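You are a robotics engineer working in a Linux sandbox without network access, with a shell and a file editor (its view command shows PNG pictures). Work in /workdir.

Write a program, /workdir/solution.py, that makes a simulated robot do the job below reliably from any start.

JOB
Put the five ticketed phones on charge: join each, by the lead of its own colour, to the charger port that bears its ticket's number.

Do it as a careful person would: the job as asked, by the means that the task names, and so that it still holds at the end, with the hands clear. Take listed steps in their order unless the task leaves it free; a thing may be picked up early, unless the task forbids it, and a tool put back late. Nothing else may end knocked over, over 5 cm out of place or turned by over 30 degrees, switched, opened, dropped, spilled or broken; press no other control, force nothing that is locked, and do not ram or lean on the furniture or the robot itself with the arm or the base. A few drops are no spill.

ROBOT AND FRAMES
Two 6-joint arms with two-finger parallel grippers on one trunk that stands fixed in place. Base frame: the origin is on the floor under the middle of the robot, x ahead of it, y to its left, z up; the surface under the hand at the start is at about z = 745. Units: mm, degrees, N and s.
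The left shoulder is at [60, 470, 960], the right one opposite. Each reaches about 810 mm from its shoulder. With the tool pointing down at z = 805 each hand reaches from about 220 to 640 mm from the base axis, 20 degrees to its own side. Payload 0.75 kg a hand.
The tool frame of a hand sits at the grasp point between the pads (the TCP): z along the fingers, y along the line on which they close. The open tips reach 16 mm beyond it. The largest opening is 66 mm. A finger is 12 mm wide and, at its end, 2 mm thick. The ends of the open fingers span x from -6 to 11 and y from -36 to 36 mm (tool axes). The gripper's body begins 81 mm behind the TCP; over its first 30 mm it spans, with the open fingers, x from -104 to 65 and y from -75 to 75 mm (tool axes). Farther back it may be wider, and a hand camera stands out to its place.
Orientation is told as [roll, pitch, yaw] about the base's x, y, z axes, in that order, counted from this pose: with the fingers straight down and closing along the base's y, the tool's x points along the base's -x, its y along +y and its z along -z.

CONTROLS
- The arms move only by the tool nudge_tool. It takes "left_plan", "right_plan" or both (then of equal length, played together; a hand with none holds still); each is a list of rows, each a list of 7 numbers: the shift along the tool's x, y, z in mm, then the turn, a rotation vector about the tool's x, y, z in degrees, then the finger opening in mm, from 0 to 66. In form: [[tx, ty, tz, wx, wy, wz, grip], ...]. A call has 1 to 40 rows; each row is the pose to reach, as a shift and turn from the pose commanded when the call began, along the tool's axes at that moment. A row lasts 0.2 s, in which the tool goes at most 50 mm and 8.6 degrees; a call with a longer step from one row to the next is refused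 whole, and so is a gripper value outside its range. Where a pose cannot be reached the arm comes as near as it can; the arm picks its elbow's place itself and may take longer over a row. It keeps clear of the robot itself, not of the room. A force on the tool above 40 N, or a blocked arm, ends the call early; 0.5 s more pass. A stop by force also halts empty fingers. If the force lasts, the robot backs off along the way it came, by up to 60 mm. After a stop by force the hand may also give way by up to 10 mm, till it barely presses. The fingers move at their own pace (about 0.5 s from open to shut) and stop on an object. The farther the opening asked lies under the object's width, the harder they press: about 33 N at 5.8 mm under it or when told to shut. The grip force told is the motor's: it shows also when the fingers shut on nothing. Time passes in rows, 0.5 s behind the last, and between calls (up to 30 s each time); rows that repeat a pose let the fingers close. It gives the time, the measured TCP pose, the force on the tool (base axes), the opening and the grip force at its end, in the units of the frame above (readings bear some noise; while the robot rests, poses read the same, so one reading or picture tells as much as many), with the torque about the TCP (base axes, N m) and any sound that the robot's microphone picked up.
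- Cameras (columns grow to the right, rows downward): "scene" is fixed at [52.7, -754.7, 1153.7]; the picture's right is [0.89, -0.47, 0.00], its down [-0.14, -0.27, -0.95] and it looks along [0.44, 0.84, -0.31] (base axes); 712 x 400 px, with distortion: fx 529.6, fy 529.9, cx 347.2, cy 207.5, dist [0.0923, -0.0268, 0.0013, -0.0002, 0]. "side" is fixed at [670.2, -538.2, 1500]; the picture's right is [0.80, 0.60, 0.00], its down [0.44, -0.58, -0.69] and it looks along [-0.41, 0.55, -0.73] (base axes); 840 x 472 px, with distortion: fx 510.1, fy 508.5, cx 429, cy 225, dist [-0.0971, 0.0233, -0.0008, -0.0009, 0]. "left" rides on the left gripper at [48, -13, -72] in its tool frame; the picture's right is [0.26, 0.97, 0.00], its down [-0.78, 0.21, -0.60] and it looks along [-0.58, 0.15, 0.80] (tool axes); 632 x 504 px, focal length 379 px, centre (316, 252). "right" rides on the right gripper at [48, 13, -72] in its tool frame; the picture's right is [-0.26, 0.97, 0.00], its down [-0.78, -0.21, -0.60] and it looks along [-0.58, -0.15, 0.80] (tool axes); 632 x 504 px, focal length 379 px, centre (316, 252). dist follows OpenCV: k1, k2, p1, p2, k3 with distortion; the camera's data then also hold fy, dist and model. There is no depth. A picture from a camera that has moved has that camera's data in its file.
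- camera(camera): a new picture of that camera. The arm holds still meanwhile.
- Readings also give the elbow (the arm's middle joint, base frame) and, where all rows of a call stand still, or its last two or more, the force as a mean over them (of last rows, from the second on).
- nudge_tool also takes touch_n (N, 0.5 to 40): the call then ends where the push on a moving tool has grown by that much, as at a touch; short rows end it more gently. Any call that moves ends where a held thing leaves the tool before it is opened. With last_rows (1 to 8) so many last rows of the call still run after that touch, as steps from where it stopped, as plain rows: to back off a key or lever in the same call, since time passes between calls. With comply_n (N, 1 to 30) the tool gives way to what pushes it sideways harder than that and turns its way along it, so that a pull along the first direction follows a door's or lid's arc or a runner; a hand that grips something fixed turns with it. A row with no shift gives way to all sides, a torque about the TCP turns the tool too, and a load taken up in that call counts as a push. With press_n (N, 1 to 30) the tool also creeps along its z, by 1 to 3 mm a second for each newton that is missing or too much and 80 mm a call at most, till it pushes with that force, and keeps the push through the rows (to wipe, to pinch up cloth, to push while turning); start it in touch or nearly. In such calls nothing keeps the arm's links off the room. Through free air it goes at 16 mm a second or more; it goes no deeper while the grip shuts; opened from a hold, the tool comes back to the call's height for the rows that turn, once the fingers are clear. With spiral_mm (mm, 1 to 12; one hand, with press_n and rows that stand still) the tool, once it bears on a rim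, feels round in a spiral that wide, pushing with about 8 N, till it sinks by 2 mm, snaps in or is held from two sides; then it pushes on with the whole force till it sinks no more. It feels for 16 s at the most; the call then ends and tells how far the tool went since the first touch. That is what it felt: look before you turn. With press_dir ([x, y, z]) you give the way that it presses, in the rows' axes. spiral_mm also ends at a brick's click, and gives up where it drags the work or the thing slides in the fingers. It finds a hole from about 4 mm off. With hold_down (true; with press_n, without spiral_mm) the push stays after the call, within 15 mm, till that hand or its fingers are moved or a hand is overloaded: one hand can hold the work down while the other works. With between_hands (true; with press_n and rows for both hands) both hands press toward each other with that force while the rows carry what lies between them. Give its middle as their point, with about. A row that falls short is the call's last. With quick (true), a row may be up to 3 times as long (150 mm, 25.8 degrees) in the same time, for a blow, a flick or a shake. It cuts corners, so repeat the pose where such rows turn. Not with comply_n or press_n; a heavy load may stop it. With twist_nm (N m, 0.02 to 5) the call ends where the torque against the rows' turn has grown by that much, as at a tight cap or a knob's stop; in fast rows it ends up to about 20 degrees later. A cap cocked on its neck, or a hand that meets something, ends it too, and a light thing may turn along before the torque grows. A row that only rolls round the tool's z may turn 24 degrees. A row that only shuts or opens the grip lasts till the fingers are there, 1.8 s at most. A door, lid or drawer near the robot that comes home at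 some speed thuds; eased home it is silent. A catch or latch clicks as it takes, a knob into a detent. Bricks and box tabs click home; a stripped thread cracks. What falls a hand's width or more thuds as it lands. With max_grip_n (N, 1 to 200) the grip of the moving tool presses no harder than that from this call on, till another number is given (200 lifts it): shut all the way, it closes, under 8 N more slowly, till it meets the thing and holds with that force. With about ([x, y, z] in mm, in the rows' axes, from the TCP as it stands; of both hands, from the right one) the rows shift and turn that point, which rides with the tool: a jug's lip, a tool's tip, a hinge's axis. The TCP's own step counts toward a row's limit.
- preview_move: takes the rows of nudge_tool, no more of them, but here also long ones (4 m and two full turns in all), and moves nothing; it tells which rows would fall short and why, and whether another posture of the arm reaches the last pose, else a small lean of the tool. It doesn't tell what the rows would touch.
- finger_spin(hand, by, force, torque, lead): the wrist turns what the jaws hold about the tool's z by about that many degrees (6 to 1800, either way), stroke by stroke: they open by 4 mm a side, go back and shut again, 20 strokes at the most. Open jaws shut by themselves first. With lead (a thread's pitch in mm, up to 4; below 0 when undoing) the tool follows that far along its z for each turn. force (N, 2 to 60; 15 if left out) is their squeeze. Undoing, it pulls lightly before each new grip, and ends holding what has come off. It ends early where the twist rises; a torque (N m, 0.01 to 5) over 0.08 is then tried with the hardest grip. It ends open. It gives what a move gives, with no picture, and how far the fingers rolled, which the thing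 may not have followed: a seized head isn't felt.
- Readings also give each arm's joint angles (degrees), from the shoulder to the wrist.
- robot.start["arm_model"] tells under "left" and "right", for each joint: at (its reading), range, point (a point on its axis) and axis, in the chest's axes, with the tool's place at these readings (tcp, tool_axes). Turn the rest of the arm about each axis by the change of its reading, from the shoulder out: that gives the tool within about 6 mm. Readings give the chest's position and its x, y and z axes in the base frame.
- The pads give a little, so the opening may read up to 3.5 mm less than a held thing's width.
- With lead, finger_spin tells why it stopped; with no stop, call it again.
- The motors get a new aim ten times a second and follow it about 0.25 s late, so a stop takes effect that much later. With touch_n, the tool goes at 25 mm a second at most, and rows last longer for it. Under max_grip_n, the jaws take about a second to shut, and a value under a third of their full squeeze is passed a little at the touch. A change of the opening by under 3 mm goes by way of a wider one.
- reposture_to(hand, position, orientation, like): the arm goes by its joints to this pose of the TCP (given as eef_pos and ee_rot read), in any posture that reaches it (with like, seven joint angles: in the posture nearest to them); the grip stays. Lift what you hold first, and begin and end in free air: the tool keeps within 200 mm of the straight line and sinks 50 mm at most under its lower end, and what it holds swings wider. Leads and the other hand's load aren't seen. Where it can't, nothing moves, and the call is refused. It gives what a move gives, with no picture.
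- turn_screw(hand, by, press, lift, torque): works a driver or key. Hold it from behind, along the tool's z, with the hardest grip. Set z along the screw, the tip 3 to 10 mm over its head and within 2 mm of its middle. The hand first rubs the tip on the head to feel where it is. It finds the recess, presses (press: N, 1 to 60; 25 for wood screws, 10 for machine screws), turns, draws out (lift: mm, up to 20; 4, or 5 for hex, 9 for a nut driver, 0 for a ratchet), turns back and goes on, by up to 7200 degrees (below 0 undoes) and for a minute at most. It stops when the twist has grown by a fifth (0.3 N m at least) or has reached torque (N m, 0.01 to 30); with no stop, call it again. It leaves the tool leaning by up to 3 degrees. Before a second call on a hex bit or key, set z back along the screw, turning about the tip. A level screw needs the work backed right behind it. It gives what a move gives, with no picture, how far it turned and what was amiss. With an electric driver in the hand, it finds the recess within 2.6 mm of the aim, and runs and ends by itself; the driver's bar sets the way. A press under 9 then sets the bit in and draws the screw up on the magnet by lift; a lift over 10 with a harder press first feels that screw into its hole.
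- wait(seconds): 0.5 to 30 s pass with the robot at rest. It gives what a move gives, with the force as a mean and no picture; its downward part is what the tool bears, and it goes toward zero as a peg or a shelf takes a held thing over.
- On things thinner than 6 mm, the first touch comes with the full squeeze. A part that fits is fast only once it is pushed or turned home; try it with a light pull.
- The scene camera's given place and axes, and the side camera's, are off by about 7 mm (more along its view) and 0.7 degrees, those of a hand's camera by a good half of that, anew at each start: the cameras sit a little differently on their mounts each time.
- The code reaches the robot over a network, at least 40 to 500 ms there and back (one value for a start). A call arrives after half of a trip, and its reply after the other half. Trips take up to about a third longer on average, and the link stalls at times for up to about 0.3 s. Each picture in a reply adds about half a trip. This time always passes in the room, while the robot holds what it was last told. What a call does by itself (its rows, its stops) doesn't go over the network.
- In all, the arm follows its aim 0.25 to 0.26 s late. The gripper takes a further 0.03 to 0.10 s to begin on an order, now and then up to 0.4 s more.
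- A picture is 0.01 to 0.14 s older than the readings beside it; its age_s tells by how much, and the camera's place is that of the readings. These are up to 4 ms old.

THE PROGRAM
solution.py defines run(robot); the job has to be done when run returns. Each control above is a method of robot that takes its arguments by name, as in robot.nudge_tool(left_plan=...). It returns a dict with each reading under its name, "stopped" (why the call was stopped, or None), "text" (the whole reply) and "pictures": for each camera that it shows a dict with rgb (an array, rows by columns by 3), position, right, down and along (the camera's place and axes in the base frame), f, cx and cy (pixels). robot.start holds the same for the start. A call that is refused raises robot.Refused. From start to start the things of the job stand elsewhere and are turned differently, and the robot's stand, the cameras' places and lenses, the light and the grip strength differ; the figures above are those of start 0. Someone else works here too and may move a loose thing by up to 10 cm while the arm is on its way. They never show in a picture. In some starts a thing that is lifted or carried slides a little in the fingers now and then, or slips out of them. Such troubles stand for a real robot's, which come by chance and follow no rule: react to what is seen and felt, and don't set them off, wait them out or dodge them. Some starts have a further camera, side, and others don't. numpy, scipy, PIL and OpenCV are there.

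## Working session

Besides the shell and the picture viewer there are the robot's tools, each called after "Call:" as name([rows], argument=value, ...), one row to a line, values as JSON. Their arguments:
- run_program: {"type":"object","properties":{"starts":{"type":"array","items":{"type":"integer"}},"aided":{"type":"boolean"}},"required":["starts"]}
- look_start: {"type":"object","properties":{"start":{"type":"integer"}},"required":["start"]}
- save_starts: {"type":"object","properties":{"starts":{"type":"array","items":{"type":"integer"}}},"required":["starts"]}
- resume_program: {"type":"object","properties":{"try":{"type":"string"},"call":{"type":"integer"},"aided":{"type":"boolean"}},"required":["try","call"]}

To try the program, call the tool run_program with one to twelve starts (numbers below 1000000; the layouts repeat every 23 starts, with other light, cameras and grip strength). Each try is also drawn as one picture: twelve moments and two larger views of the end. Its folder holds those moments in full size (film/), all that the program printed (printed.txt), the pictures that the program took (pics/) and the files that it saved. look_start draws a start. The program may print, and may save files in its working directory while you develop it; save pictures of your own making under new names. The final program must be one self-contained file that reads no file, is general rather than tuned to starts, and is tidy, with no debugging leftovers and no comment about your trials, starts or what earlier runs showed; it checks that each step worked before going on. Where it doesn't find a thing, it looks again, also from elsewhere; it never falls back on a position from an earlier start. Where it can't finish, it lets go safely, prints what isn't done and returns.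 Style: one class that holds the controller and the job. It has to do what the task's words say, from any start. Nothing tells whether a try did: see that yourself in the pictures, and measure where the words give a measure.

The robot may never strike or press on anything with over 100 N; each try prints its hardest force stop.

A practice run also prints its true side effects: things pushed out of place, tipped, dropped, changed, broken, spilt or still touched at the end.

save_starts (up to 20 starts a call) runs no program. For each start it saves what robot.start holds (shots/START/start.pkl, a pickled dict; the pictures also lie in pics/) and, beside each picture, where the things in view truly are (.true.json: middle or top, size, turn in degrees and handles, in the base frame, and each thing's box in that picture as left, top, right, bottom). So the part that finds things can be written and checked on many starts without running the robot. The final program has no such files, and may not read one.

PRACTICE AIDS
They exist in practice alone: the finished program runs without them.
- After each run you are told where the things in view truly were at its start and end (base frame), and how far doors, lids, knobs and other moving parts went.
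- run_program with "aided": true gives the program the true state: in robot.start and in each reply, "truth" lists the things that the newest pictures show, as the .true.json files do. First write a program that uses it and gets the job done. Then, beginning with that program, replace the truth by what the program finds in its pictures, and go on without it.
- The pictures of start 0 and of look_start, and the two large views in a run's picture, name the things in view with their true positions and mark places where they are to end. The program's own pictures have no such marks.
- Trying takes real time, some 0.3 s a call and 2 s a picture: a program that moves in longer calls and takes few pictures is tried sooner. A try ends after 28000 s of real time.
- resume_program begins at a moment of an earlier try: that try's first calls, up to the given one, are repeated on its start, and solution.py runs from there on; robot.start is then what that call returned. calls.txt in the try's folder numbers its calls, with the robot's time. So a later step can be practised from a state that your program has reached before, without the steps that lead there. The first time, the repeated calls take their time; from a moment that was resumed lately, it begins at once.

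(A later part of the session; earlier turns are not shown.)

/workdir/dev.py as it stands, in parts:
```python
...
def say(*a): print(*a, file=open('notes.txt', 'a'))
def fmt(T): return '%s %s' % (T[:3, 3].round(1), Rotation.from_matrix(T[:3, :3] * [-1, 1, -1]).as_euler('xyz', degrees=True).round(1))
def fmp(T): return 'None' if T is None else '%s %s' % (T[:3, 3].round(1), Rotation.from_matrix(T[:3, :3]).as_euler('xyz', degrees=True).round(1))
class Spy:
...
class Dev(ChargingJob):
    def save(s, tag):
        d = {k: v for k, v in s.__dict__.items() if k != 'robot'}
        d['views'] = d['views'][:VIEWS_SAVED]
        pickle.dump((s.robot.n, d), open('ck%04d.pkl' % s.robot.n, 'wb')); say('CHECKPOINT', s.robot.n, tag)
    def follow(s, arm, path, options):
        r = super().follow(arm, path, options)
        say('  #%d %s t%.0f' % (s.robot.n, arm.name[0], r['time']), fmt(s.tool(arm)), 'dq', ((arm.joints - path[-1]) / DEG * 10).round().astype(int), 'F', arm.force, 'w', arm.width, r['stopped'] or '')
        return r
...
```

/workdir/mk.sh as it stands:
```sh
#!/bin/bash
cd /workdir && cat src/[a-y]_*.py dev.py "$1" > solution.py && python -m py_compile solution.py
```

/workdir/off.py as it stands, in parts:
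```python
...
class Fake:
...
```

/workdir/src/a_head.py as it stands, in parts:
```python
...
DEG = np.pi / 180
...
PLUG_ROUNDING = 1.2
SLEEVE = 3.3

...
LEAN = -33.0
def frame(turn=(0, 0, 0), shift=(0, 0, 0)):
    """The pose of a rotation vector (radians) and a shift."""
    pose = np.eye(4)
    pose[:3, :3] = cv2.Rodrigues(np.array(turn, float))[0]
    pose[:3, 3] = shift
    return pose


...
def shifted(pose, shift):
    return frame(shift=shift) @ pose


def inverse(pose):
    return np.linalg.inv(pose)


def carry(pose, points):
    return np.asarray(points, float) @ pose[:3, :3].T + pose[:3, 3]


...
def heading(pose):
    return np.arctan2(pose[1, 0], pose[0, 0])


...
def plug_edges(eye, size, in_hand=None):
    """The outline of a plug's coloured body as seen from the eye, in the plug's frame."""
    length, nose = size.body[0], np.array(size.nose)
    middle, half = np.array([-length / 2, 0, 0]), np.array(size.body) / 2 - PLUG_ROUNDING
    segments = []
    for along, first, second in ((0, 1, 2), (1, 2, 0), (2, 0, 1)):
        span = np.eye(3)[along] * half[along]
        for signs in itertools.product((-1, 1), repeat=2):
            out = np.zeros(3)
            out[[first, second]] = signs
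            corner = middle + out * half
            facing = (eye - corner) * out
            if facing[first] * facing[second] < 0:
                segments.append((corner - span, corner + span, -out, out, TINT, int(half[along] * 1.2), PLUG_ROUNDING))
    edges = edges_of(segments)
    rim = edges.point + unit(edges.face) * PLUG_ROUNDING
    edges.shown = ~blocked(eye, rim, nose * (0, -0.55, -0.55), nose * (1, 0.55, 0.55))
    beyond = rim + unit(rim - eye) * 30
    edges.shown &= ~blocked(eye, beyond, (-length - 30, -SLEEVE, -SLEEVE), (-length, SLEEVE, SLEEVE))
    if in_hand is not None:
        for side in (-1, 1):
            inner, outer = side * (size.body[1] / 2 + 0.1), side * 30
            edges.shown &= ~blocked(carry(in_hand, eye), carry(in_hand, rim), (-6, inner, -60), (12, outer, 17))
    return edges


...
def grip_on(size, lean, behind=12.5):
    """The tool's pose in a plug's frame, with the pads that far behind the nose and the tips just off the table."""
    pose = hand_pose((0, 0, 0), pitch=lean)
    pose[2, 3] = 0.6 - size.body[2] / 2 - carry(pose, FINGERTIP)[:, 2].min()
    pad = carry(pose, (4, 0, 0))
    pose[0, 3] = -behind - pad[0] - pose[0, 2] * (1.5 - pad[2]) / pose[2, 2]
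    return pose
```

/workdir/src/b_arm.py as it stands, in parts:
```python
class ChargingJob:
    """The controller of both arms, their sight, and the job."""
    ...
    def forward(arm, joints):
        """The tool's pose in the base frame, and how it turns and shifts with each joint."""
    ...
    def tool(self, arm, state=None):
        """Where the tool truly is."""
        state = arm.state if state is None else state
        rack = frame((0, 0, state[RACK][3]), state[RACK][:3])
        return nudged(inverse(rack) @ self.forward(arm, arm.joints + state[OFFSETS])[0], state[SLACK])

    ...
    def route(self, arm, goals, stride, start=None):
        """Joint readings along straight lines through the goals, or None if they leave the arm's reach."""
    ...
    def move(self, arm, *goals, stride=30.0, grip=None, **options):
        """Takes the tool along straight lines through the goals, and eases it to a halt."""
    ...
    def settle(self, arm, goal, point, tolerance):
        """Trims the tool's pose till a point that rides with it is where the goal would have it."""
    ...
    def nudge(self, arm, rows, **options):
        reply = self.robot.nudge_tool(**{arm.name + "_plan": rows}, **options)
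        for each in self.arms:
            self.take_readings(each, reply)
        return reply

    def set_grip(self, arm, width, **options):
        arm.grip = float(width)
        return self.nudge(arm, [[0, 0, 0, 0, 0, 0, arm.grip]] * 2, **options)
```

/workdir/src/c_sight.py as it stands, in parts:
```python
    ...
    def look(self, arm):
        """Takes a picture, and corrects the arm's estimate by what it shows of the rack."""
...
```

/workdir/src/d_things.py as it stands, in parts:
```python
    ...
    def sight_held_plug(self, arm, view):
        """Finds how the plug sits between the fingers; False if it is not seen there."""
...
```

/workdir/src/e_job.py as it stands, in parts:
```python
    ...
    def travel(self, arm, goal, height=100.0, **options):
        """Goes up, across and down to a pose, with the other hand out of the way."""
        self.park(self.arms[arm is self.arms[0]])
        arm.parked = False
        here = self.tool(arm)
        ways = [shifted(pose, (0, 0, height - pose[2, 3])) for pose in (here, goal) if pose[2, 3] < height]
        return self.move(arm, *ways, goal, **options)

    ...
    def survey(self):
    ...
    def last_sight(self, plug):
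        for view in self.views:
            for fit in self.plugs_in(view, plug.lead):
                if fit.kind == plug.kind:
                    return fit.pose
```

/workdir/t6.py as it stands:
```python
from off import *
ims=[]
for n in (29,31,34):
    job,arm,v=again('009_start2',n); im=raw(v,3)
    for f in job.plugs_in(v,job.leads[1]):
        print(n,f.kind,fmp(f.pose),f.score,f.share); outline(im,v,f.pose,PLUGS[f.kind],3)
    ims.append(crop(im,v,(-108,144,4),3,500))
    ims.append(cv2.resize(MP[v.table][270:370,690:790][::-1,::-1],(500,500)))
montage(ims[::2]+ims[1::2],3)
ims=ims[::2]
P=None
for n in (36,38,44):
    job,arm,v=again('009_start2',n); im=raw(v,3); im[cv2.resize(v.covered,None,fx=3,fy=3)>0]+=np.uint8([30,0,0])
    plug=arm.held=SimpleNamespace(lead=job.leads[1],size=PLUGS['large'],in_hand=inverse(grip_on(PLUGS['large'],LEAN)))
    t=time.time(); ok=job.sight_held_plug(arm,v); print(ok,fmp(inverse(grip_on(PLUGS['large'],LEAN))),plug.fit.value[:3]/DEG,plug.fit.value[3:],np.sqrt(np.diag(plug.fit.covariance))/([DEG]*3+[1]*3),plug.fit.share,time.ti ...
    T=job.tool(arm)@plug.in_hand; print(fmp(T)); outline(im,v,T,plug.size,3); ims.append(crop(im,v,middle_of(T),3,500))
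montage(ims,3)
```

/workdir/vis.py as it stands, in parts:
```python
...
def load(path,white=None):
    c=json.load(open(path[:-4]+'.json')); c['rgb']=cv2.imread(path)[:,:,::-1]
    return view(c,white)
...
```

View /workdir/tmp/m.png

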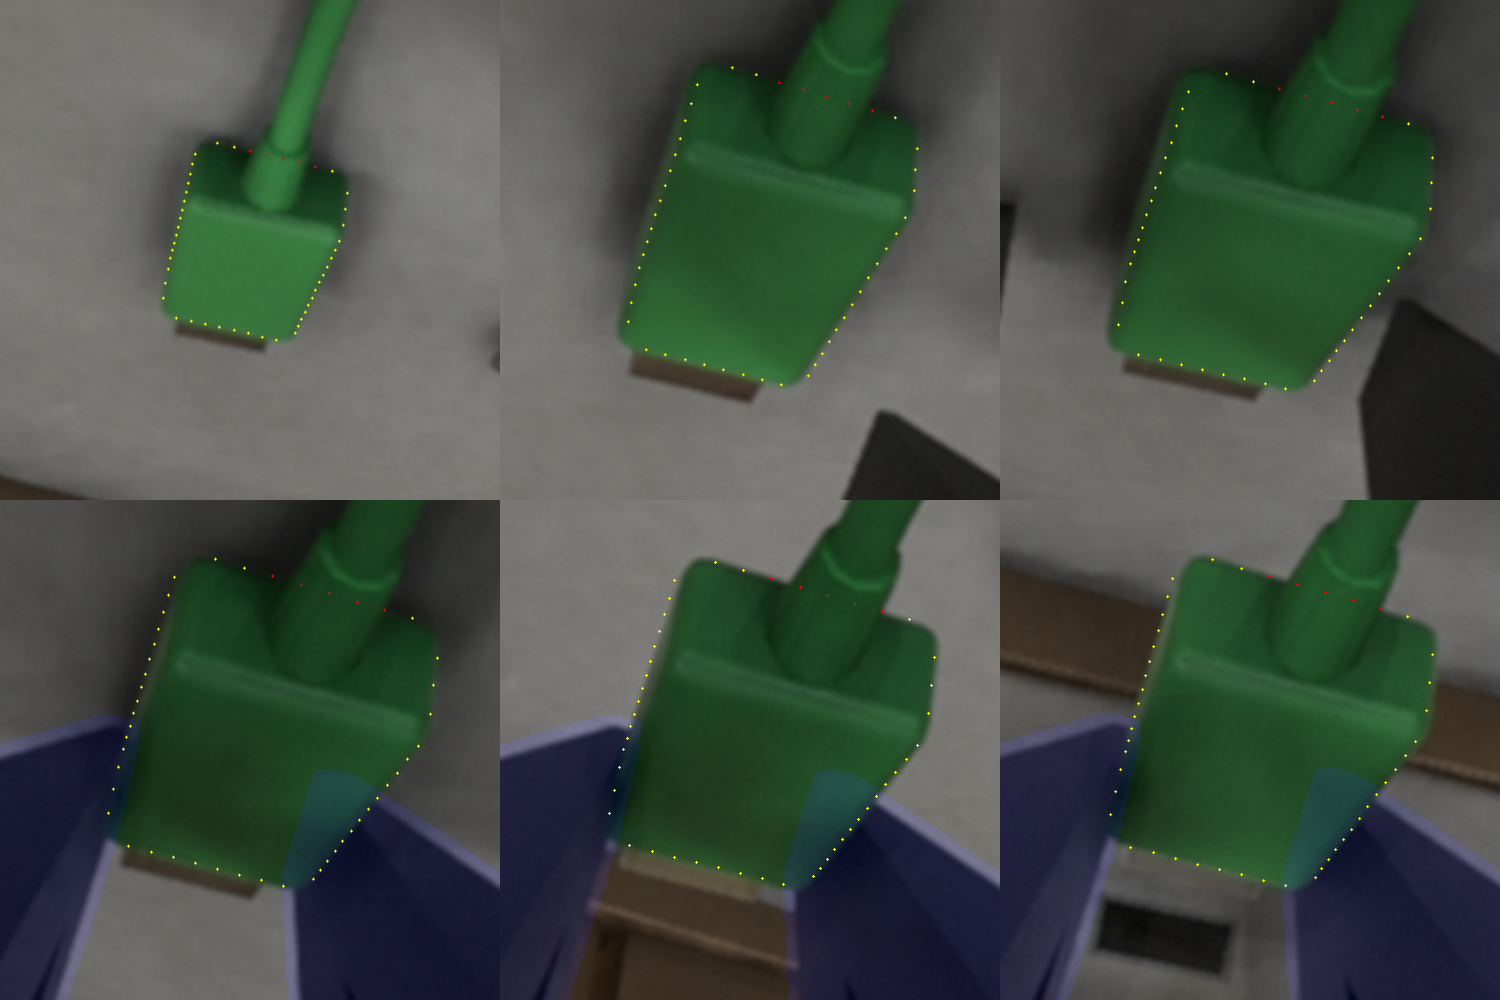

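```bash
cd /workdir && sed -i 's/facing = (eye - corner) \* out$/facing = unit(eye - corner) * out - GRAZING/; s/^SLEEVE = 3.3/SLEEVE = 3.3\nGRAZING = 0.12  # a face seen at a flatter angle mirrors the room and loses its colour/' src/a_head.py && python t6.py && cat >> dev.py <<'E'
def true_plug(j, plug):
    name = '%s %s plug' % (plug.kind, ['purple', 'green', 'blue', 'yellow', 'red'][plug.lead.number]); t = j.robot.truth.get(name)
    if not t: return 'no truth'
    c = [v['centre'][1] - {'purple': -310, 'green': -220, 'blue': -130, 'yellow': 130, 'red': 220}[k.split()[0]] for k, v in j.robot.truth.items() if 'phone' in k]
    a = (t['yaw'] + 90) * DEG; d = (plug.size.body[0] - plug.size.nose[0]) / 2
    return 'TRUE %s yaw %s tilt %s' % ((np.array(t['centre']) - (525, c[0] if c else 0, 745) + (d * np.cos(a), d * np.sin(a), 0)).round(1), t['yaw'] + 90, t.get('tilt'))
E
cat > x1.py <<'E'
def run(robot):
    j = Dev(Spy(robot)); j.survey()
    for kind, arm, plug in ((0, j.arms[0], j.leads[1].plugs[0]), (1, j.arms[1], j.leads[0].plugs[1])):
        plug.pose = j.last_sight(plug); say(fmp(plug.pose), true_plug(j, plug))
        G = grip_on(plug.size, LEAN)
        j.travel(arm, shifted(plug.pose @ frame(shift=(-25, 0, 0)) @ G, (0, 0, 40)))
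        v = j.look(arm); plug.pose = j.last_sight(plug); say(fmp(plug.pose), true_plug(j, plug))
        j.move(arm, shifted(plug.pose @ frame(shift=(-4, 0, 0)) @ G, (0, 0, 14)), grip=plug.size.body[1] + 14, stride=15)
        v = j.look(arm); plug.pose = j.last_sight(plug); say(fmp(plug.pose), true_plug(j, plug))
        plug.pose = frame((0, 0, heading(plug.pose)), plug.pose[:3, 3])
        goal = plug.pose @ G; say('goal', fmt(goal))
        j.move(arm, shifted(goal, (0, 0, 4)), stride=5); j.move(arm, goal, stride=2.5); j.settle(arm, goal, (4, 0, 16), (1, 1, 0.6))
        j.look(arm)
        r = j.set_grip(arm, 0); say(arm.width, r[arm.name + '_grip_force'], fmt(j.tool(arm)))
        arm.held = plug; plug.in_hand = inverse(G)
        def held():
            v = j.look(arm); ok = j.sight_held_plug(arm, v); say('held', ok, fmp(inverse(plug.in_hand @ G)), round(plug.fit.share, 2), fmp(j.tool(arm) @ plug.in_hand), true_plug(j, plug))
        held()
        j.move(arm, shifted(j.tool(arm), (-10, 0, 45)), stride=10); held()
        for x in (-45, -22):
            j.move(arm, frame(shift=(x, plug.hole, 40)) @ inverse(plug.in_hand), stride=10); held()
        j.save('ready')
        n = plug.size.nose[0]
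        goal = frame(shift=(-n - 3, plug.hole, 40)) @ inverse(plug.in_hand)
        j.move(arm, goal, stride=3); j.settle(arm, goal, carry(plug.in_hand, (n, 0, 0)), (1.5, 0.35, 0.35)); held()
        j.save('near')
        for x in np.arange(-n - 1, 4.1, 2):
            r = j.follow(arm, np.array(j.route(arm, [frame(shift=(min(x, (j.tool(arm) @ plug.in_hand)[0, 3] + 3), plug.hole, 40)) @ inverse(plug.in_hand)], 1.0)), {}); say(x, fmp(j.tool(arm) @ plug.in_hand), [l for l in r['text'].split('\n') if 'sound' in l or 'heard' in l])
        held()
        r = j.nudge(arm, [[0, 0, 0, 0, 0, 0, 0]] * 15, press_n=12, press_dir=j.tool(arm)[0, :3].tolist()); say(fmp(j.tool(arm) @ plug.in_hand), arm.force, r['text'])
        held()
        j.set_grip(arm, plug.size.body[1] + 8); arm.held = None; j.taken.add(plug.hole); arm.play *= 0
        j.move(arm, shifted(j.tool(arm), (-10, 0, 20)), shifted(j.tool(arm), (-30, 0, 50)), stride=8); j.look(arm); say(true_plug(j, plug))
E
./mk.sh x1.py
```

```text
29 large [-95.2 146.7   3.8] [-0.3 -0.3 13.1] 0.8996562393541847 0.7674418604651163
31 large [-96.8 146.3   4.5] [-1.  -0.9 12.7] 0.9133488221253669 0.813953488372093
31 small [-86.   95.1   4.6] [-0.7  1.2 12.9] 0.7542982199857944 0.9411764705882353
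34 large [-97.2 146.5   5.1] [ 0.  -0.2 13.4] 0.8121862403356603 0.8095238095238095
34 small [-85.5  95.    4.7] [-0.2  0.7 13.1] 0.6581337150881674 0.8529411764705882
True [-5.7  0.  21.7] [180. -33. 180.] [ 0.75  0.42 -1.72] [-10.04   0.59  -0.54] [1.1  0.73 0.53 0.53 0.14 0.34] 0.6486486486486487 0.9094033241271973
[-97.4 144.3   5.5] [ 0.9  0.2 12. ]
True [-5.7  0.  21.7] [180. -33. 180.] [ 0.82  0.54 -1.38] [-9.21  0.69 -1.03] [1.05 0.81 0.63 0.47 0.15 0.31] 0.5897435897435898 0.8731508255004883
[-108.8  147.3   50.7] [ 1.5  0.2 12.3]
True [-5.7  0.  21.7] [180. -33. 180.] [ 0.88 -0.02 -0.53] [-9.56  0.59 -0.7 ] [1.25 0.69 0.59 0.55 0.13 0.32] 0.625 0.8137013912200928
[-24.7  31.2  39.7] [ 0.7 -0.2 -0.5]
```

Call:
run_program(starts=[2], aided=true)

```text
start 2: the program ran to its end; ended at 193 s after 110 calls; force stops 1, the hardest at 40 N; side effects: none; picture: runs/011_start2/film.png
truly, at the start (base frame, mm): red lead middle [301.0, -35.0, 749.0]; large red plug middle [400.0, 25.0, 749.0], turned -77.0 degrees; small red plug middle [440.0, -19.0, 749.0], turned -80.0 degrees; yellow lead middle [359.0, -283.0, 747.0]; large yellow plug middle [483.0, -245.0, 749.0], turned -85.0 degrees; small yellow plug middle [488.0, -297.0, 749.0], turned -85.0 degrees; blue lead middle [299.0, 313.0, 747.0]; large blue plug middle [427.0, 292.0, 749.0], turned -111.0 degrees; small blue plug middle [408.0, 243.0, 749.0], turned -111.0 degrees; green lead middle [302.0, 144.0, 747.0]; large green plug middle [419.0, 198.0, 749.0], turned -77.0 degrees; small green plug middle [430.0, 148.0, 749.0], turned -77.0 degrees; purple lead middle [314.0, -67.0, 747.0]; large purple plug middle [443.0, -75.0, 749.0], turned -101.0 degrees; small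 purple plug middle [429.0, -125.0, 749.0], turned -107.0 degrees; blue phone middle [600.0, -75.0, 785.0], turned -90.0 degrees
truly, at the end (base frame, mm): red lead middle [303.0, -44.0, 747.0]; large red plug middle [400.0, 25.0, 749.0], turned -77.0 degrees; small red plug middle [438.0, -20.0, 749.0], turned -71.0 degrees; yellow lead middle [359.0, -283.0, 747.0]; large yellow plug middle [483.0, -245.0, 749.0], turned -85.0 degrees; small yellow plug middle [488.0, -297.0, 749.0], turned -85.0 degrees; blue lead middle [299.0, 313.0, 747.0]; large blue plug middle [427.0, 292.0, 749.0], turned -111.0 degrees; small blue plug middle [408.0, 243.0, 749.0], turned -111.0 degrees; green lead middle [374.0, 84.0, 756.0]; large green plug middle [516.0, 86.0, 785.0], turned -90.0 degrees; small green plug middle [438.0, 147.0, 749.0], turned -32.0 degrees; purple lead middle [366.0, -194.0, 755.0]; large purple plug middle [447.0, -74.0, 749.0], turned -70.0 degrees; small purple plug middle [517.0, -254.0, 785.0], turned -90.0 degrees; purple phone middle [600.0, -255.0, 785.0], turned -90.0 degrees
```

```bash
cd /workdir && tail -n +28 runs/011_start2/notes.txt | cut -c1-200
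```

```text
  #27 r t57 [-209.  -423.7  217.4] [-0.3 -0.4 -0. ] dq [ 2 -3  1 -5 -1  4] F [ 2.   0.6 -0.2] w 66.1 
  #28 l t60 [-139.   131.2   54.8] [  0.1 -32.4  13.5] dq [ 2  8 -6  7  0 -6] F [ 1.  -0.4  0.8] w 65.7 
  #29 look l 56 [0.5 0.3 0.3] [ 2.3 -0.9 -1.3]
[-96.8 146.2   4.5] [ 0.1  0.5 13.2] TRUE [-97.9 144.9   4. ] yaw 13.0 tilt 90
  #30 l t64 [-112.4  142.3   33.7] [ -0.1 -32.9  13.5] dq [-4  3 -4 -6  0  3] F [-1.9  2.1  0.5] w 31.0 
  #31 look l 26 [-0.   0.   0.1] [ 0.4  0.  -0.2]
[-96.5 146.3   4.4] [-0.8 -1.2 13.2] TRUE [-97.9 144.9   4. ] yaw 13.0 tilt 90
goal [-112.7  142.5   19.5] [ -0.  -33.   13.2]
  #32 l t67 [-112.9  143.3   23.7] [ -0.1 -33.   13.3] dq [ 0 -1  2 -2 -1  2] F [-0.5  0.2  0.7] w 31.0 
  #33 l t69 [-114.3  142.1   21. ] [  0.1 -32.9  12.9] dq [ 2 -3  2  4  1 -5] F [-2.5  3.2  3.6] w 30.6 
  #34 l t70 [-114.1  141.7   20.9] [  0.2 -32.9  13.2] dq [ 3 -2  0  4  4 -1] F [-7.2  4.3  7.4] w 30.1 
  #35 l t71 [-114.   141.4   21. ] [  0.2 -33.   13.1] dq [ 3 -3  3 -2  0  1] F [-10.8   5.3  13. ] w 29.4 
  #36 l t72 [-113.8  140.7   20.9] [  0.2 -33.1  13.1] dq [ 3 -2  1 -1  1  1] F [-16.9   8.6  23.3] w 28.5 
  #37 l t73 [-113.7  140.5   20.8] [  0.2 -33.3  13.3] dq [ 4 -1  0 -2  2  4] F [-19.1   8.8  24.5] w 28.1 
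  #38 l t74 [-113.6  140.3   21. ] [  0.5 -33.2  13. ] dq [ 3 -2 -1  4  2 -7] F [-21.6  10.7  26.4] w 28.0 
  #39 l t76 [-114.2  141.4   21.1] [  0.9 -33.2  13.1] dq [ 3 -2  0  4  5 -2] F [-6.4  3.4  7.3] w 30.3 stopped in row 2 (left hand): the force on the tool passed its limit at 40 N (the readings are f
  #40 l t77 [-107.7  138.6   24.4] [ -0.2 -33.6  13.9] dq [-3 -3 -6 -1 -2 -1] F [-1.2  1.   1.2] w 31.2 
  #41 look l 27 [-0.  0.  0.] [ 0.3  0.  -0.1]
16.1 23.2 [-107.4  138.4   24.5] [ -0.1 -33.6  13.8]
  #43 look l 13 [-0.  0.  0.] [ 0.1 -0.   0. ]
held True [-6.6  0.1 -0.5] [ 0.8 -0.9 -0.5] 0.72 [-96.7 141.1   5.4] [ 0.9  0.4 13.7] TRUE [-96.9 140.    5. ] yaw 14.0 tilt 90
  #44 l t83 [-118.8  133.7   74. ] [ -1.1 -34.2  13.9] dq [ 6 -5  1 -8 -1 10] F [ 1.  -1.6 -1.9] w 16.1 
  #45 look l 40 [-0.1 -0.1 -0.1] [-0.1 -0.2  0.2]
held True [-5.9 -0.  -2. ] [ 1.1 -1.1 -0.6] 0.81 [-106.2  136.9   54.3] [ 0.3 -0.3 13.5] TRUE [-107.9  135.9   55. ] yaw 13.0 tilt 90
  #46 l t88 [-60.3  35.2  49.6] [ -0.3 -33.    0.5] dq [-1 10  1  6  4 -3] F [-3.4  2.3  0.5] w 16.1 
  #47 look l 34 [-0.1  0.  -0.1] [0.8 0.  0.4]
held True [-6.1  0.  -1.5] [ 1.6 -0.5 -0.2] 0.77 [-48.3  35.8  29.2] [1.1 0.6 1.2] TRUE [-49.6  35.   30. ] yaw 0.0 tilt 89
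  #48 l t92 [-34.5  30.3  58.8] [ -1.5 -33.5  -0.2] dq [ 1  2 -2  1  0 -4] F [-3.3  2.3  0.6] w 16.1 
  #49 look l 48 [-0.1 -0.   0. ] [0.2 0.2 0.2]
held True [-6.2  0.1 -1.5] [ 1.6 -0.1 -0.1] 0.84 [-22.2  30.3  39.3] [ 0.2 -0.4 -0.2] TRUE [-23.7  29.9  40. ] yaw -1.0 tilt 89
CHECKPOINT 49 ready
  #50 l t95 [-23.7  31.6  59.5] [ -1.7 -33.3  -0.2] dq [-1 -1  2 -4 -4  1] F [-1.4  3.   0.6] w 16.1 
  #51 l t96 [-24.3  31.3  62.7] [ -2.  -33.2  -0.1] dq [-1 -4  1  4  0 -4] F [ 2.2 -1.6 -2.2] w 16.1 
  #52 l t97 [-23.3  30.6  59.4] [ -2.  -33.1   0.1] dq [ 0  2 -3  0  0  2] F [-0.6  1.7  0.6] w 16.1 
  #53 l t98 [-25.4  29.5  59.6] [ -1.7 -33.2  -0.3] dq [ 3  1 -1 -3  2  2] F [ 2.6 -1.5 -1.1] w 16.1 
  #54 l t99 [-23.5  32.   59.9] [ -1.7 -33.2  -0.1] dq [-1  0  1  0 -1 -1] F [ 2.3 -3.4 -1.5] w 16.1 
  #55 l t101 [-24.3  31.9  60. ] [ -1.6 -33.1   0. ] dq [0 0 0 1 3 1] F [ 1.5 -1.5 -1.6] w 16.1 
  #56 l t102 [-24.3  30.6  59.5] [ -1.7 -33.3  -0.1] dq [ 0  0  1 -3 -2  3] F [-1.4  1.9 -0.3] w 16.1 
  #57 l t103 [-24.4  31.1  59.1] [ -1.7 -33.1  -0.1] dq [ 0  1 -1  3  0 -3] F [ 1.4 -3.  -1.2] w 16.1 
  #58 look l 42 [ 0. -0.  0.] [ 0.2 -0.1  0.1]
held True [-6.1  0.2 -1.6] [ 1.9  0.2 -0.4] 0.81 [-12.2  30.9  40. ] [ 0.4 -0.4 -0.3] TRUE [-14.7  30.9  41. ] yaw -1.0 tilt 89
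CHECKPOINT 58 near
  #59 l t105 [-22.1  31.8  59.2] [ -2.1 -32.9   0.5] dq [ 0  1  1 -5  0  4] F [-3.1  2.  -0.2] w 16.1 
-10.0 [-9.7 31.7 39.5] [ 0.1 -0.2  0.1] []
  #60 l t107 [-20.5  31.3  59.6] [ -2.4 -32.7   0.7] dq [ 0  0  1  1 -1  0] F [-2.   2.2  0.5] w 16.1 
-8.0 [-8.3 31.1 39.8] [-0.1  0.1  0.1] []
  #61 l t108 [-19.3  30.4  59.8] [ -2.5 -32.7   0.7] dq [ 1 -1  1  1 -1  1] F [-2.8  2.5  0.5] w 16.1 
-6.0 [-7.  30.2 40. ] [-0.2  0.1  0. ] []
  #62 l t110 [-18.   30.3  59.8] [ -1.8 -32.4   0.1] dq [ 2  0 -2  6  5 -8] F [-7.   3.8  2.2] w 16.1 
-4.0 [-5.8 30.2 39.9] [ 0.3  0.4 -0.2] []
  #63 l t112 [-15.3  31.1  59.7] [ -2.4 -32.6   0.8] dq [0 0 0 3 0 0] F [-9.3  5.7  5.4] w 16.1 
-2.0 [-3.1 30.9 39.9] [-0.2  0.2  0.1] []
  #64 l t113 [-15.1  31.1  59.7] [ -2.3 -32.7   0.7] dq [ 2 -3  6 -2 -1  6] F [-11.    5.9   4.3] w 16.1 
0.0 [-2.9 30.9 39.9] [-0.1  0.1  0.1] []
  #65 l t115 [-14.4  30.9  58.9] [ -2.1 -32.8   0.5] dq [ 2 -1  4 -4 -1  6] F [-12.3   7.4   6.6] w 16.1 
2.0 [-2.1 30.8 39.1] [ 0.1 -0.   0. ] []
  #66 l t116 [-12.7  30.6  58.7] [ -1.6 -32.7  -0.1] dq [ 2  2 -1 -1  4 -3] F [-12.3   7.2   7.2] w 16.1 
4.0 [-0.5 30.6 38.9] [ 0.5  0.1 -0.3] []
  #67 look l 40 [-0. -0.  0.] [0.3 0.2 0.1]
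held True [-6.5  0.1 -0.9] [2.1 1.2 0.2] 0.79 [-0.8 30.8 39.7] [ 0.3 -0.9  0.3] TRUE [-2.7 31.  40. ] yaw 0.0 tilt 89
[ 1.9 30.9 39.3] [ 0.3 -0.4  0.5] [-15.2   9.2   8.3] time: 122.2
left_eef_pos: [519.2, 98.5, 798.2]
left_ee_rot: [-2.7, -29.8, 4.5]
left_wrist_force: [-15.2, 9.2, 8.3]
left_mean force: [-15.19, 9.1, 7.9]
left_torque: [0.08, 0.03, 0.17]
left_gripper_width: 16.1
left_grip_force: 23.4
left_joint angles: [45.8, 46.2, 0.0, 74.5, -31.9, 41.7, 70.4]
left_elbow: [242.1, 285.5, 1122.8]
right_eef_pos: [311.7, -368.9, 960.5]
right_ee_rot: [1.5, 0.6, 2.2]
right_wrist_force: [0.3, 0.7, 0.7]
right_mean force: [-0.03, 0.07, -0.03]
right_torque: [0.0, -0.01, 0.02]
right_gripper_width: 66.1
right_grip_force: 0.2
right_joint angles: [20.7, -12.9, 0.0, 123.5, 1.8, 69.6, 17.8]
right_elbow: [53.0, -472.9, 1266.8]
left joints allow a turn about the tool's z of: [240.0, -100.0]
chest position: [-0.2, -0.0, 960.1]
chest axes: [[1.0, 0.0, 0.0005], [0.0, 1.0, -0.0002], [-0.0005, 0.0002, 1.0]]
heard: snap
stops so far: 1, the hardest at 40 N
  #69 look l 29 [-0.  0. -0.] [ 0.1 -0.   0. ]
held True [-6.6  0.1 -0.7] [1.8 1.4 0.1] 0.81 [ 1.6 30.8 39.7] [ 0.  -0.6  0.3] TRUE [-0.7 31.  40. ] yaw 0.0 tilt 89
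  #71 l t127 [-30.8  37.4 106.3] [ -1.9 -32.8   0.8] dq [-12   2   4 -10  -9   5] F [ 2.5 -2.2 -1.3] w 24.7 
  #72 look l 72 [-0. -0. -0.] [-0.1  0.3  0.1]
TRUE [-0.7 31.  40. ] yaw 0.0 tilt 89
[ -87.6 -182.6    3.5] [  0.2   0.  -17.4] TRUE [ -87.6 -182.6    4. ] yaw -17.0 tilt 90
  #73 l t132 [-206.3  314.2  220.5] [-0.3 -1.3 -0.4] dq [ -7  -8   1  -2  -7 -11] F [ 1.2 -0.9  0.3] w 24.7 
  #74 r t136 [-128.7 -169.    51.9] [ -0.4 -32.1 -17. ] dq [-1 10 -6  9 -2 -8] F [-0.2 -0.1  1.6] w 66.1 
  #75 look r 87 [ 0.1 -0.   0.1] [-1.6 -0.4 -0.1]
[ -88.8 -182.     5.1] [ -0.3   1.5 -17.4] TRUE [ -87.6 -182.6    4. ] yaw -17.0 tilt 90
  #76 r t139 [-104.8 -174.2   37.3] [ -0.3 -31.8 -17.2] dq [-2  2 -9  1  4 -6] F [-1.6 -1.   0.4] w 25.9 
  #77 look r 24 [-0. -0. -0.] [-0.2  0.1 -0.2]
[ -88.2 -182.4    4.7] [  0.4   0.8 -17.3] TRUE [ -87.6 -182.6    4. ] yaw -17.0 tilt 90
goal [-104.3 -177.4   20.3] [ -0.  -33.  -17.3]
  #78 r t142 [-104.7 -179.    22.8] [ -0.1 -33.  -17.3] dq [-1  0  4 -2 -3  2] F [0.8 0.7 0.3] w 25.9 
  #79 r t144 [-104.8 -175.3   20. ] [ -0.  -32.8 -17.5] dq [ 1  2 -5  6  3 -4] F [-1.  -0.9  0.6] w 25.9 
  #80 r t145 [-103.3 -178.    19.9] [  0.  -32.9 -17.7] dq [-1  0  1 -3 -2  2] F [ 1.7  2.4 -1. ] w 25.9 
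  #81 look r 22 [-0.  0. -0.] [-0.  -0.1 -0.1]
11.4 23.5 [-103.2 -179.    20.1] [ -0.2 -32.9 -17.7]
  #83 look r 14 [-0. -0. -0.] [-0.1 -0.2 -0.1]
held True [0.8 0.1 0.3] [ 0.3 -1.  -0.5] 0.72 [ -88.1 -184.1    5.1] [  0.3   1.2 -18.1] TRUE [ -87.7 -184.8    5. ] yaw -19.0 tilt 91
  #84 r t151 [-114.6 -179.4   64.2] [ -0.2 -33.  -18. ] dq [ 0  1  1 -3  0  5] F [ 2.1  1.5 -1.9] w 11.4 
  #85 look r 26 [-0.  0. -0.] [ 0.  0. -0.]
held True [0.4 0.1 0.3] [ 0.2 -0.4 -0.8] 0.86 [ -99.7 -184.6   49.1] [  0.4   0.5 -18.6] TRUE [ -99.7 -184.8   48. ] yaw -19.0 tilt 91
  #86 r t156 [ -58.6 -307.3   59.1] [ -0.7 -33.5   1.5] dq [ -1  -2  -9  21   1 -28] F [ 1.   1.1 -2.2] w 11.4 
  #87 look r 31 [-0.1  0.1 -0. ] [-0.4  0.6 -0.4]
held True [-0.4 -0.1  0.9] [-0.2  1.  -0.4] 0.81 [ -42.9 -306.6   44.8] [-0.5 -1.5  0.7] TRUE [ -42.3 -306.8   44. ] yaw 1.0 tilt 94
  #88 r t159 [ -39.  -310.9   52.4] [ -0.  -31.8   0.3] dq [ 0  3  2 -5 -2  8] F [-2.1 -0.9  0.2] w 11.4 
  #89 look r 31 [0. 0. 0.] [-0.1  0.  -0.1]
held True [-0.1 -0.2 -0.2] [-0.8  2.  -0.3] 0.92 [ -22.8 -311.1   37.1] [-0.4 -0.8 -0.3] TRUE [ -23.2 -311.    37. ] yaw 0.0 tilt 93
CHECKPOINT 89 ready
  #90 r t162 [ -25.5 -312.    53.8] [  0.5 -31.    0.3] dq [-2  3  0 -6 -1  5] F [-2.3 -0.3  0.6] w 11.4 
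  #91 r t163 [ -26.1 -309.7   56. ] [  0.3 -31.    0.6] dq [ 1  0 -2  6  4 -7] F [ 1.2  0.7 -2.3] w 11.4 
  #92 r t165 [ -27.3 -310.1   56.5] [  0.4 -30.9   0.4] dq [ 1 -2  2  2  0  0] F [ 0.3  0.7 -1.1] w 11.4 
  #93 r t166 [ -26.  -311.3   55.3] [  0.6 -30.9   0.4] dq [-3  0  2  1 -5 -3] F [-1.2 -1.2  1. ] w 11.4 
  #94 r t167 [ -25.3 -309.8   56.3] [  0.6 -30.9   0.3] dq [ 0  1 -3  5  3 -3] F [ 0.2 -0.3 -1.6] w 11.4 
  #95 r t168 [ -25.3 -309.1   58.2] [  1.  -31.2   0.2] dq [ 0 -3  0 -3 -2  4] F [ 2.1  2.1 -2.2] w 11.4 
  #96 r t169 [ -27.  -311.5   53.2] [ -0.2 -30.7   1.1] dq [ 1  3  0 -6  3 -1] F [-0.7  0.8  0.8] w 11.4 
  #97 r t170 [ -25.2 -309.2   55.9] [  0.3 -31.    0.7] dq [ 0  1 -3  4  0 -1] F [ 0.2  0.  -1.2] w 11.4 
  #98 look r 22 [-0. -0. -0.] [ 0.   0.1 -0. ]
held True [ 0.  -0.2 -0.4] [-0.7  2.2  0.4] 0.83 [  -8.8 -308.9   40.1] [-0.5 -0.3  0.7] TRUE [  -9.3 -308.8   40. ] yaw 1.0 tilt 92
CHECKPOINT 98 near
  #99 r t173 [ -23.4 -312.4   54.2] [  1.  -30.7  -0.7] dq [-3  2  0 -2 -2  2] F [-1.9 -0.3 -0.2] w 11.4 
-7.3 [  -6.3 -312.2   38.2] [ 0.1  0.1 -0.3] []
  #100 r t174 [ -22.2 -310.3   55.2] [  0.8 -30.8  -0.2] dq [ 0  1  0 -3  0  2] F [-3.2 -2.2 -0.7] w 11.4 
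-5.3 [  -5.1 -310.1   39.3] [-0.1 -0.   0.1] []
  #101 r t176 [ -22.1 -310.2   55.1] [  0.9 -30.7  -0.4] dq [ 1 -1  3 -4 -1  6] F [-2.8 -1.3  1.1] w 11.4 
-3.3 [  -5.  -310.    39.1] [-0.   0.1 -0. ] []
  #102 r t178 [ -20.6 -309.6   55.3] [  0.9 -30.2  -0.3] dq [  1   0  -2  15   4 -15] F [-6.5 -1.9  2. ] w 11.4 
-1.2999999999999998 [  -3.6 -309.3   39.2] [-0.1  0.5  0. ] []
  #103 r t179 [ -19.8 -309.1   55.2] [  1.  -30.3  -0.3] dq [  2   0   0  11   2 -10] F [-8.3 -1.7  2.4] w 11.4 
0.7000000000000002 [  -2.8 -308.9   39.1] [0.  0.5 0.1] []
  #104 r t181 [ -17.8 -309.1   55. ] [  1.1 -30.9  -0.5] dq [ 2  1  2 -8 -2 11] F [-10.   -3.1   1.8] w 11.4 
2.7 [  -0.6 -308.9   39.1] [ 0.1 -0.1 -0. ] []
  #105 look r 22 [-0.  -0.1 -0. ] [-0.3 -0.2 -0.1]
held True [ 1.  -0.2 -0.6] [-0.9 -0.3  0.3] 0.75 [  -0.9 -309.    38.7] [ 0.   2.3 -0.2] TRUE [  -2.2 -309.    39. ] yaw 0.0 tilt 92
[   2.4 -309.2   38.6] [-0.1  2.5 -0.3] [-13.3  -3.1   5.5] time: 185.9
left_eef_pos: [314.7, 369.3, 964.0]
left_ee_rot: [-2.6, 1.1, 2.4]
left_wrist_force: [0.5, -0.5, -0.5]
left_mean force: [0.18, -0.08, -0.14]
left_torque: [0.04, -0.04, 0.06]
left_gripper_width: 24.7
left_grip_force: 0.1
left_joint angles: [19.5, -12.8, 0.0, 122.7, 3.0, 70.2, 20.8]
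left_elbow: [50.1, 473.0, 1266.8]
right_eef_pos: [508.8, -261.3, 798.1]
right_ee_rot: [0.2, -29.9, 0.6]
right_wrist_force: [-13.3, -3.1, 5.5]
right_mean force: [-14.62, -3.48, 4.42]
right_torque: [0.01, 0.15, -0.01]
right_gripper_width: 11.4
right_grip_force: 22.6
right_joint angles: [30.6, 29.9, 0.0, 107.1, -41.8, 21.7, 66.3]
right_elbow: [234.5, -371.2, 1191.5]
right joints allow a turn about the tool's z of: [110.0, -240.0]
chest position: [-0.2, -0.1, 960.1]
chest axes: [[1.0, 0.0, 0.0004], [0.0, 1.0, 0.0], [-0.0004, 0.0, 1.0]]
heard: snap
stops so far: 1, the hardest at 40 N
  #107 look r 20 [ 0. -0. -0.] [ 0.1  0.2 -0. ]
held True [ 0.4 -0.3  0.5] [-1.   1.9  0.1] 0.75 [   1.2 -309.    40. ] [-0.1  0.3 -0.5] TRUE [   0.8 -309.    40. ] yaw 0.0 tilt 92
  #109 r t192 [ -37.8 -313.1  106.9] [  1.3 -31.8  -1.1] dq [-9  2 -5 -5 -4 -1] F [ 2.5  1.9 -0.9] w 20.5 
  #110 look r 65 [-0.  -0.1  0.1] [ 0.2 -0.  -0. ]
TRUE [   0.8 -309.    40. ] yaw 0.0 tilt 91
```

```bash
cd /workdir && cat > fr3.py <<'E'
from off import *
D=180/np.pi; rows=[]
for st in (2,9,30):
  job=ChargingJob(Fake(st%23)); L=pickle.load(open(f'runs/010_start{st}/fr.pkl','rb')); last={}
  for l in L:
    arm=job.arms[l[0]=='right']; q=l[4]; el=306*np.sin(q[1]+0.07); 
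    T,J=job.forward(arm,q); w=T[:3,3]-200*T[:3,2]; r2=np.hypot(*(w[:2]-arm.pivots[1][:2])); 
    rows.append((st,arm.side,l[1],r2,*((l[5]-l[4])*D),*((l[4]-l[3])*D),*(l[6]*D),l[2]))
R=np.array(rows); e=R[:,4:10];dq=R[:,10:16];way=R[:,16:22]
for j in range(3):
  for s in (1,-1):
    for n in (7,11):
      k=(R[:,2]==n)&(dq[:,j]*s>0.25)&(way[:,j]*s>0); p=np.polyfit(R[k,3]-500,e[k,j],1); res=e[k,j]-np.polyval(p,R[k,3]-500)
      print(j,s,n,k.sum(),'at500 %.2f per100 %.2f sd %.2f'%(p[1],p[0]*100,res.std()),'by size',[round(res[(np.abs(dq[k,j])>a)&(np.abs(dq[k,j])<b)].mean(),2) for a,b in ((0,1),(1,2),(2,4),(4,99)) if ((np.abs(dq[k,j])>a)&(np.abs(dq[k,j])<b)).any()],R[k,3].min().round(),R[k,3].max().round())
k=np.flatnonzero(R[:,2]==20); 
for j in range(6): print('creep',j,np.polyfit(e[k-1,j],dq[k,j]/4.7,1),np.corrcoef(e[k-1,j],dq[k,j])[0,1].round(2))
E
python fr3.py
```

```text
0 1 7 87 at500 0.33 per100 -0.02 sd 0.09 by size [np.float64(0.01), np.float64(-0.01), np.float64(0.0)] 312.0 493.0
0 1 11 18 at500 0.25 per100 -0.02 sd 0.09 by size [np.float64(-0.02), np.float64(0.06), np.float64(0.1), np.float64(-0.04)] 297.0 465.0
0 -1 7 117 at500 -0.32 per100 -0.02 sd 0.11 by size [np.float64(-0.06), np.float64(0.0), np.float64(0.01)] 297.0 499.0
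0 -1 11 12 at500 -0.33 per100 -0.01 sd 0.13 by size [np.float64(0.06), np.float64(0.0), np.float64(-0.03)] 294.0 375.0
1 1 7 107 at500 -0.51 per100 -0.13 sd 0.10 by size [np.float64(-0.09), np.float64(0.01), np.float64(0.03), np.float64(-0.0)] 312.0 499.0
1 1 11 9 at500 0.12 per100 0.94 sd 0.11 by size [np.float64(0.06), np.float64(-0.03)] 447.0 465.0
1 -1 7 76 at500 -2.16 per100 -0.43 sd 0.12 by size [np.float64(0.0), np.float64(0.05), np.float64(-0.03)] 297.0 486.0
1 -1 11 21 at500 -2.15 per100 -0.45 sd 0.12 by size [np.float64(0.0)] 294.0 426.0
2 1 7 87 at500 0.04 per100 -0.02 sd 0.16 by size [np.float64(-0.21), np.float64(0.03), np.float64(-0.01), np.float64(0.02)] 297.0 486.0
2 1 11 18 at500 -0.12 per100 -0.08 sd 0.17 by size [np.float64(0.0)] 294.0 426.0
2 -1 7 117 at500 -0.97 per100 -0.03 sd 0.17 by size [np.float64(0.02), np.float64(0.04), np.float64(0.01), np.float64(-0.05)] 312.0 499.0
2 -1 11 12 at500 -1.27 per100 -0.20 sd 0.11 by size [np.float64(0.0), np.float64(-0.0)] 306.0 465.0
creep 0 [ 0.03 -0.  ] 0.83
creep 1 [0.03 0.03] 0.95
creep 2 [0.06 0.02] 0.88
creep 3 [0.04 0.01] 0.41
creep 4 [0.07 0.  ] 0.58
creep 5 [ 0.03 -0.  ] 0.38
```

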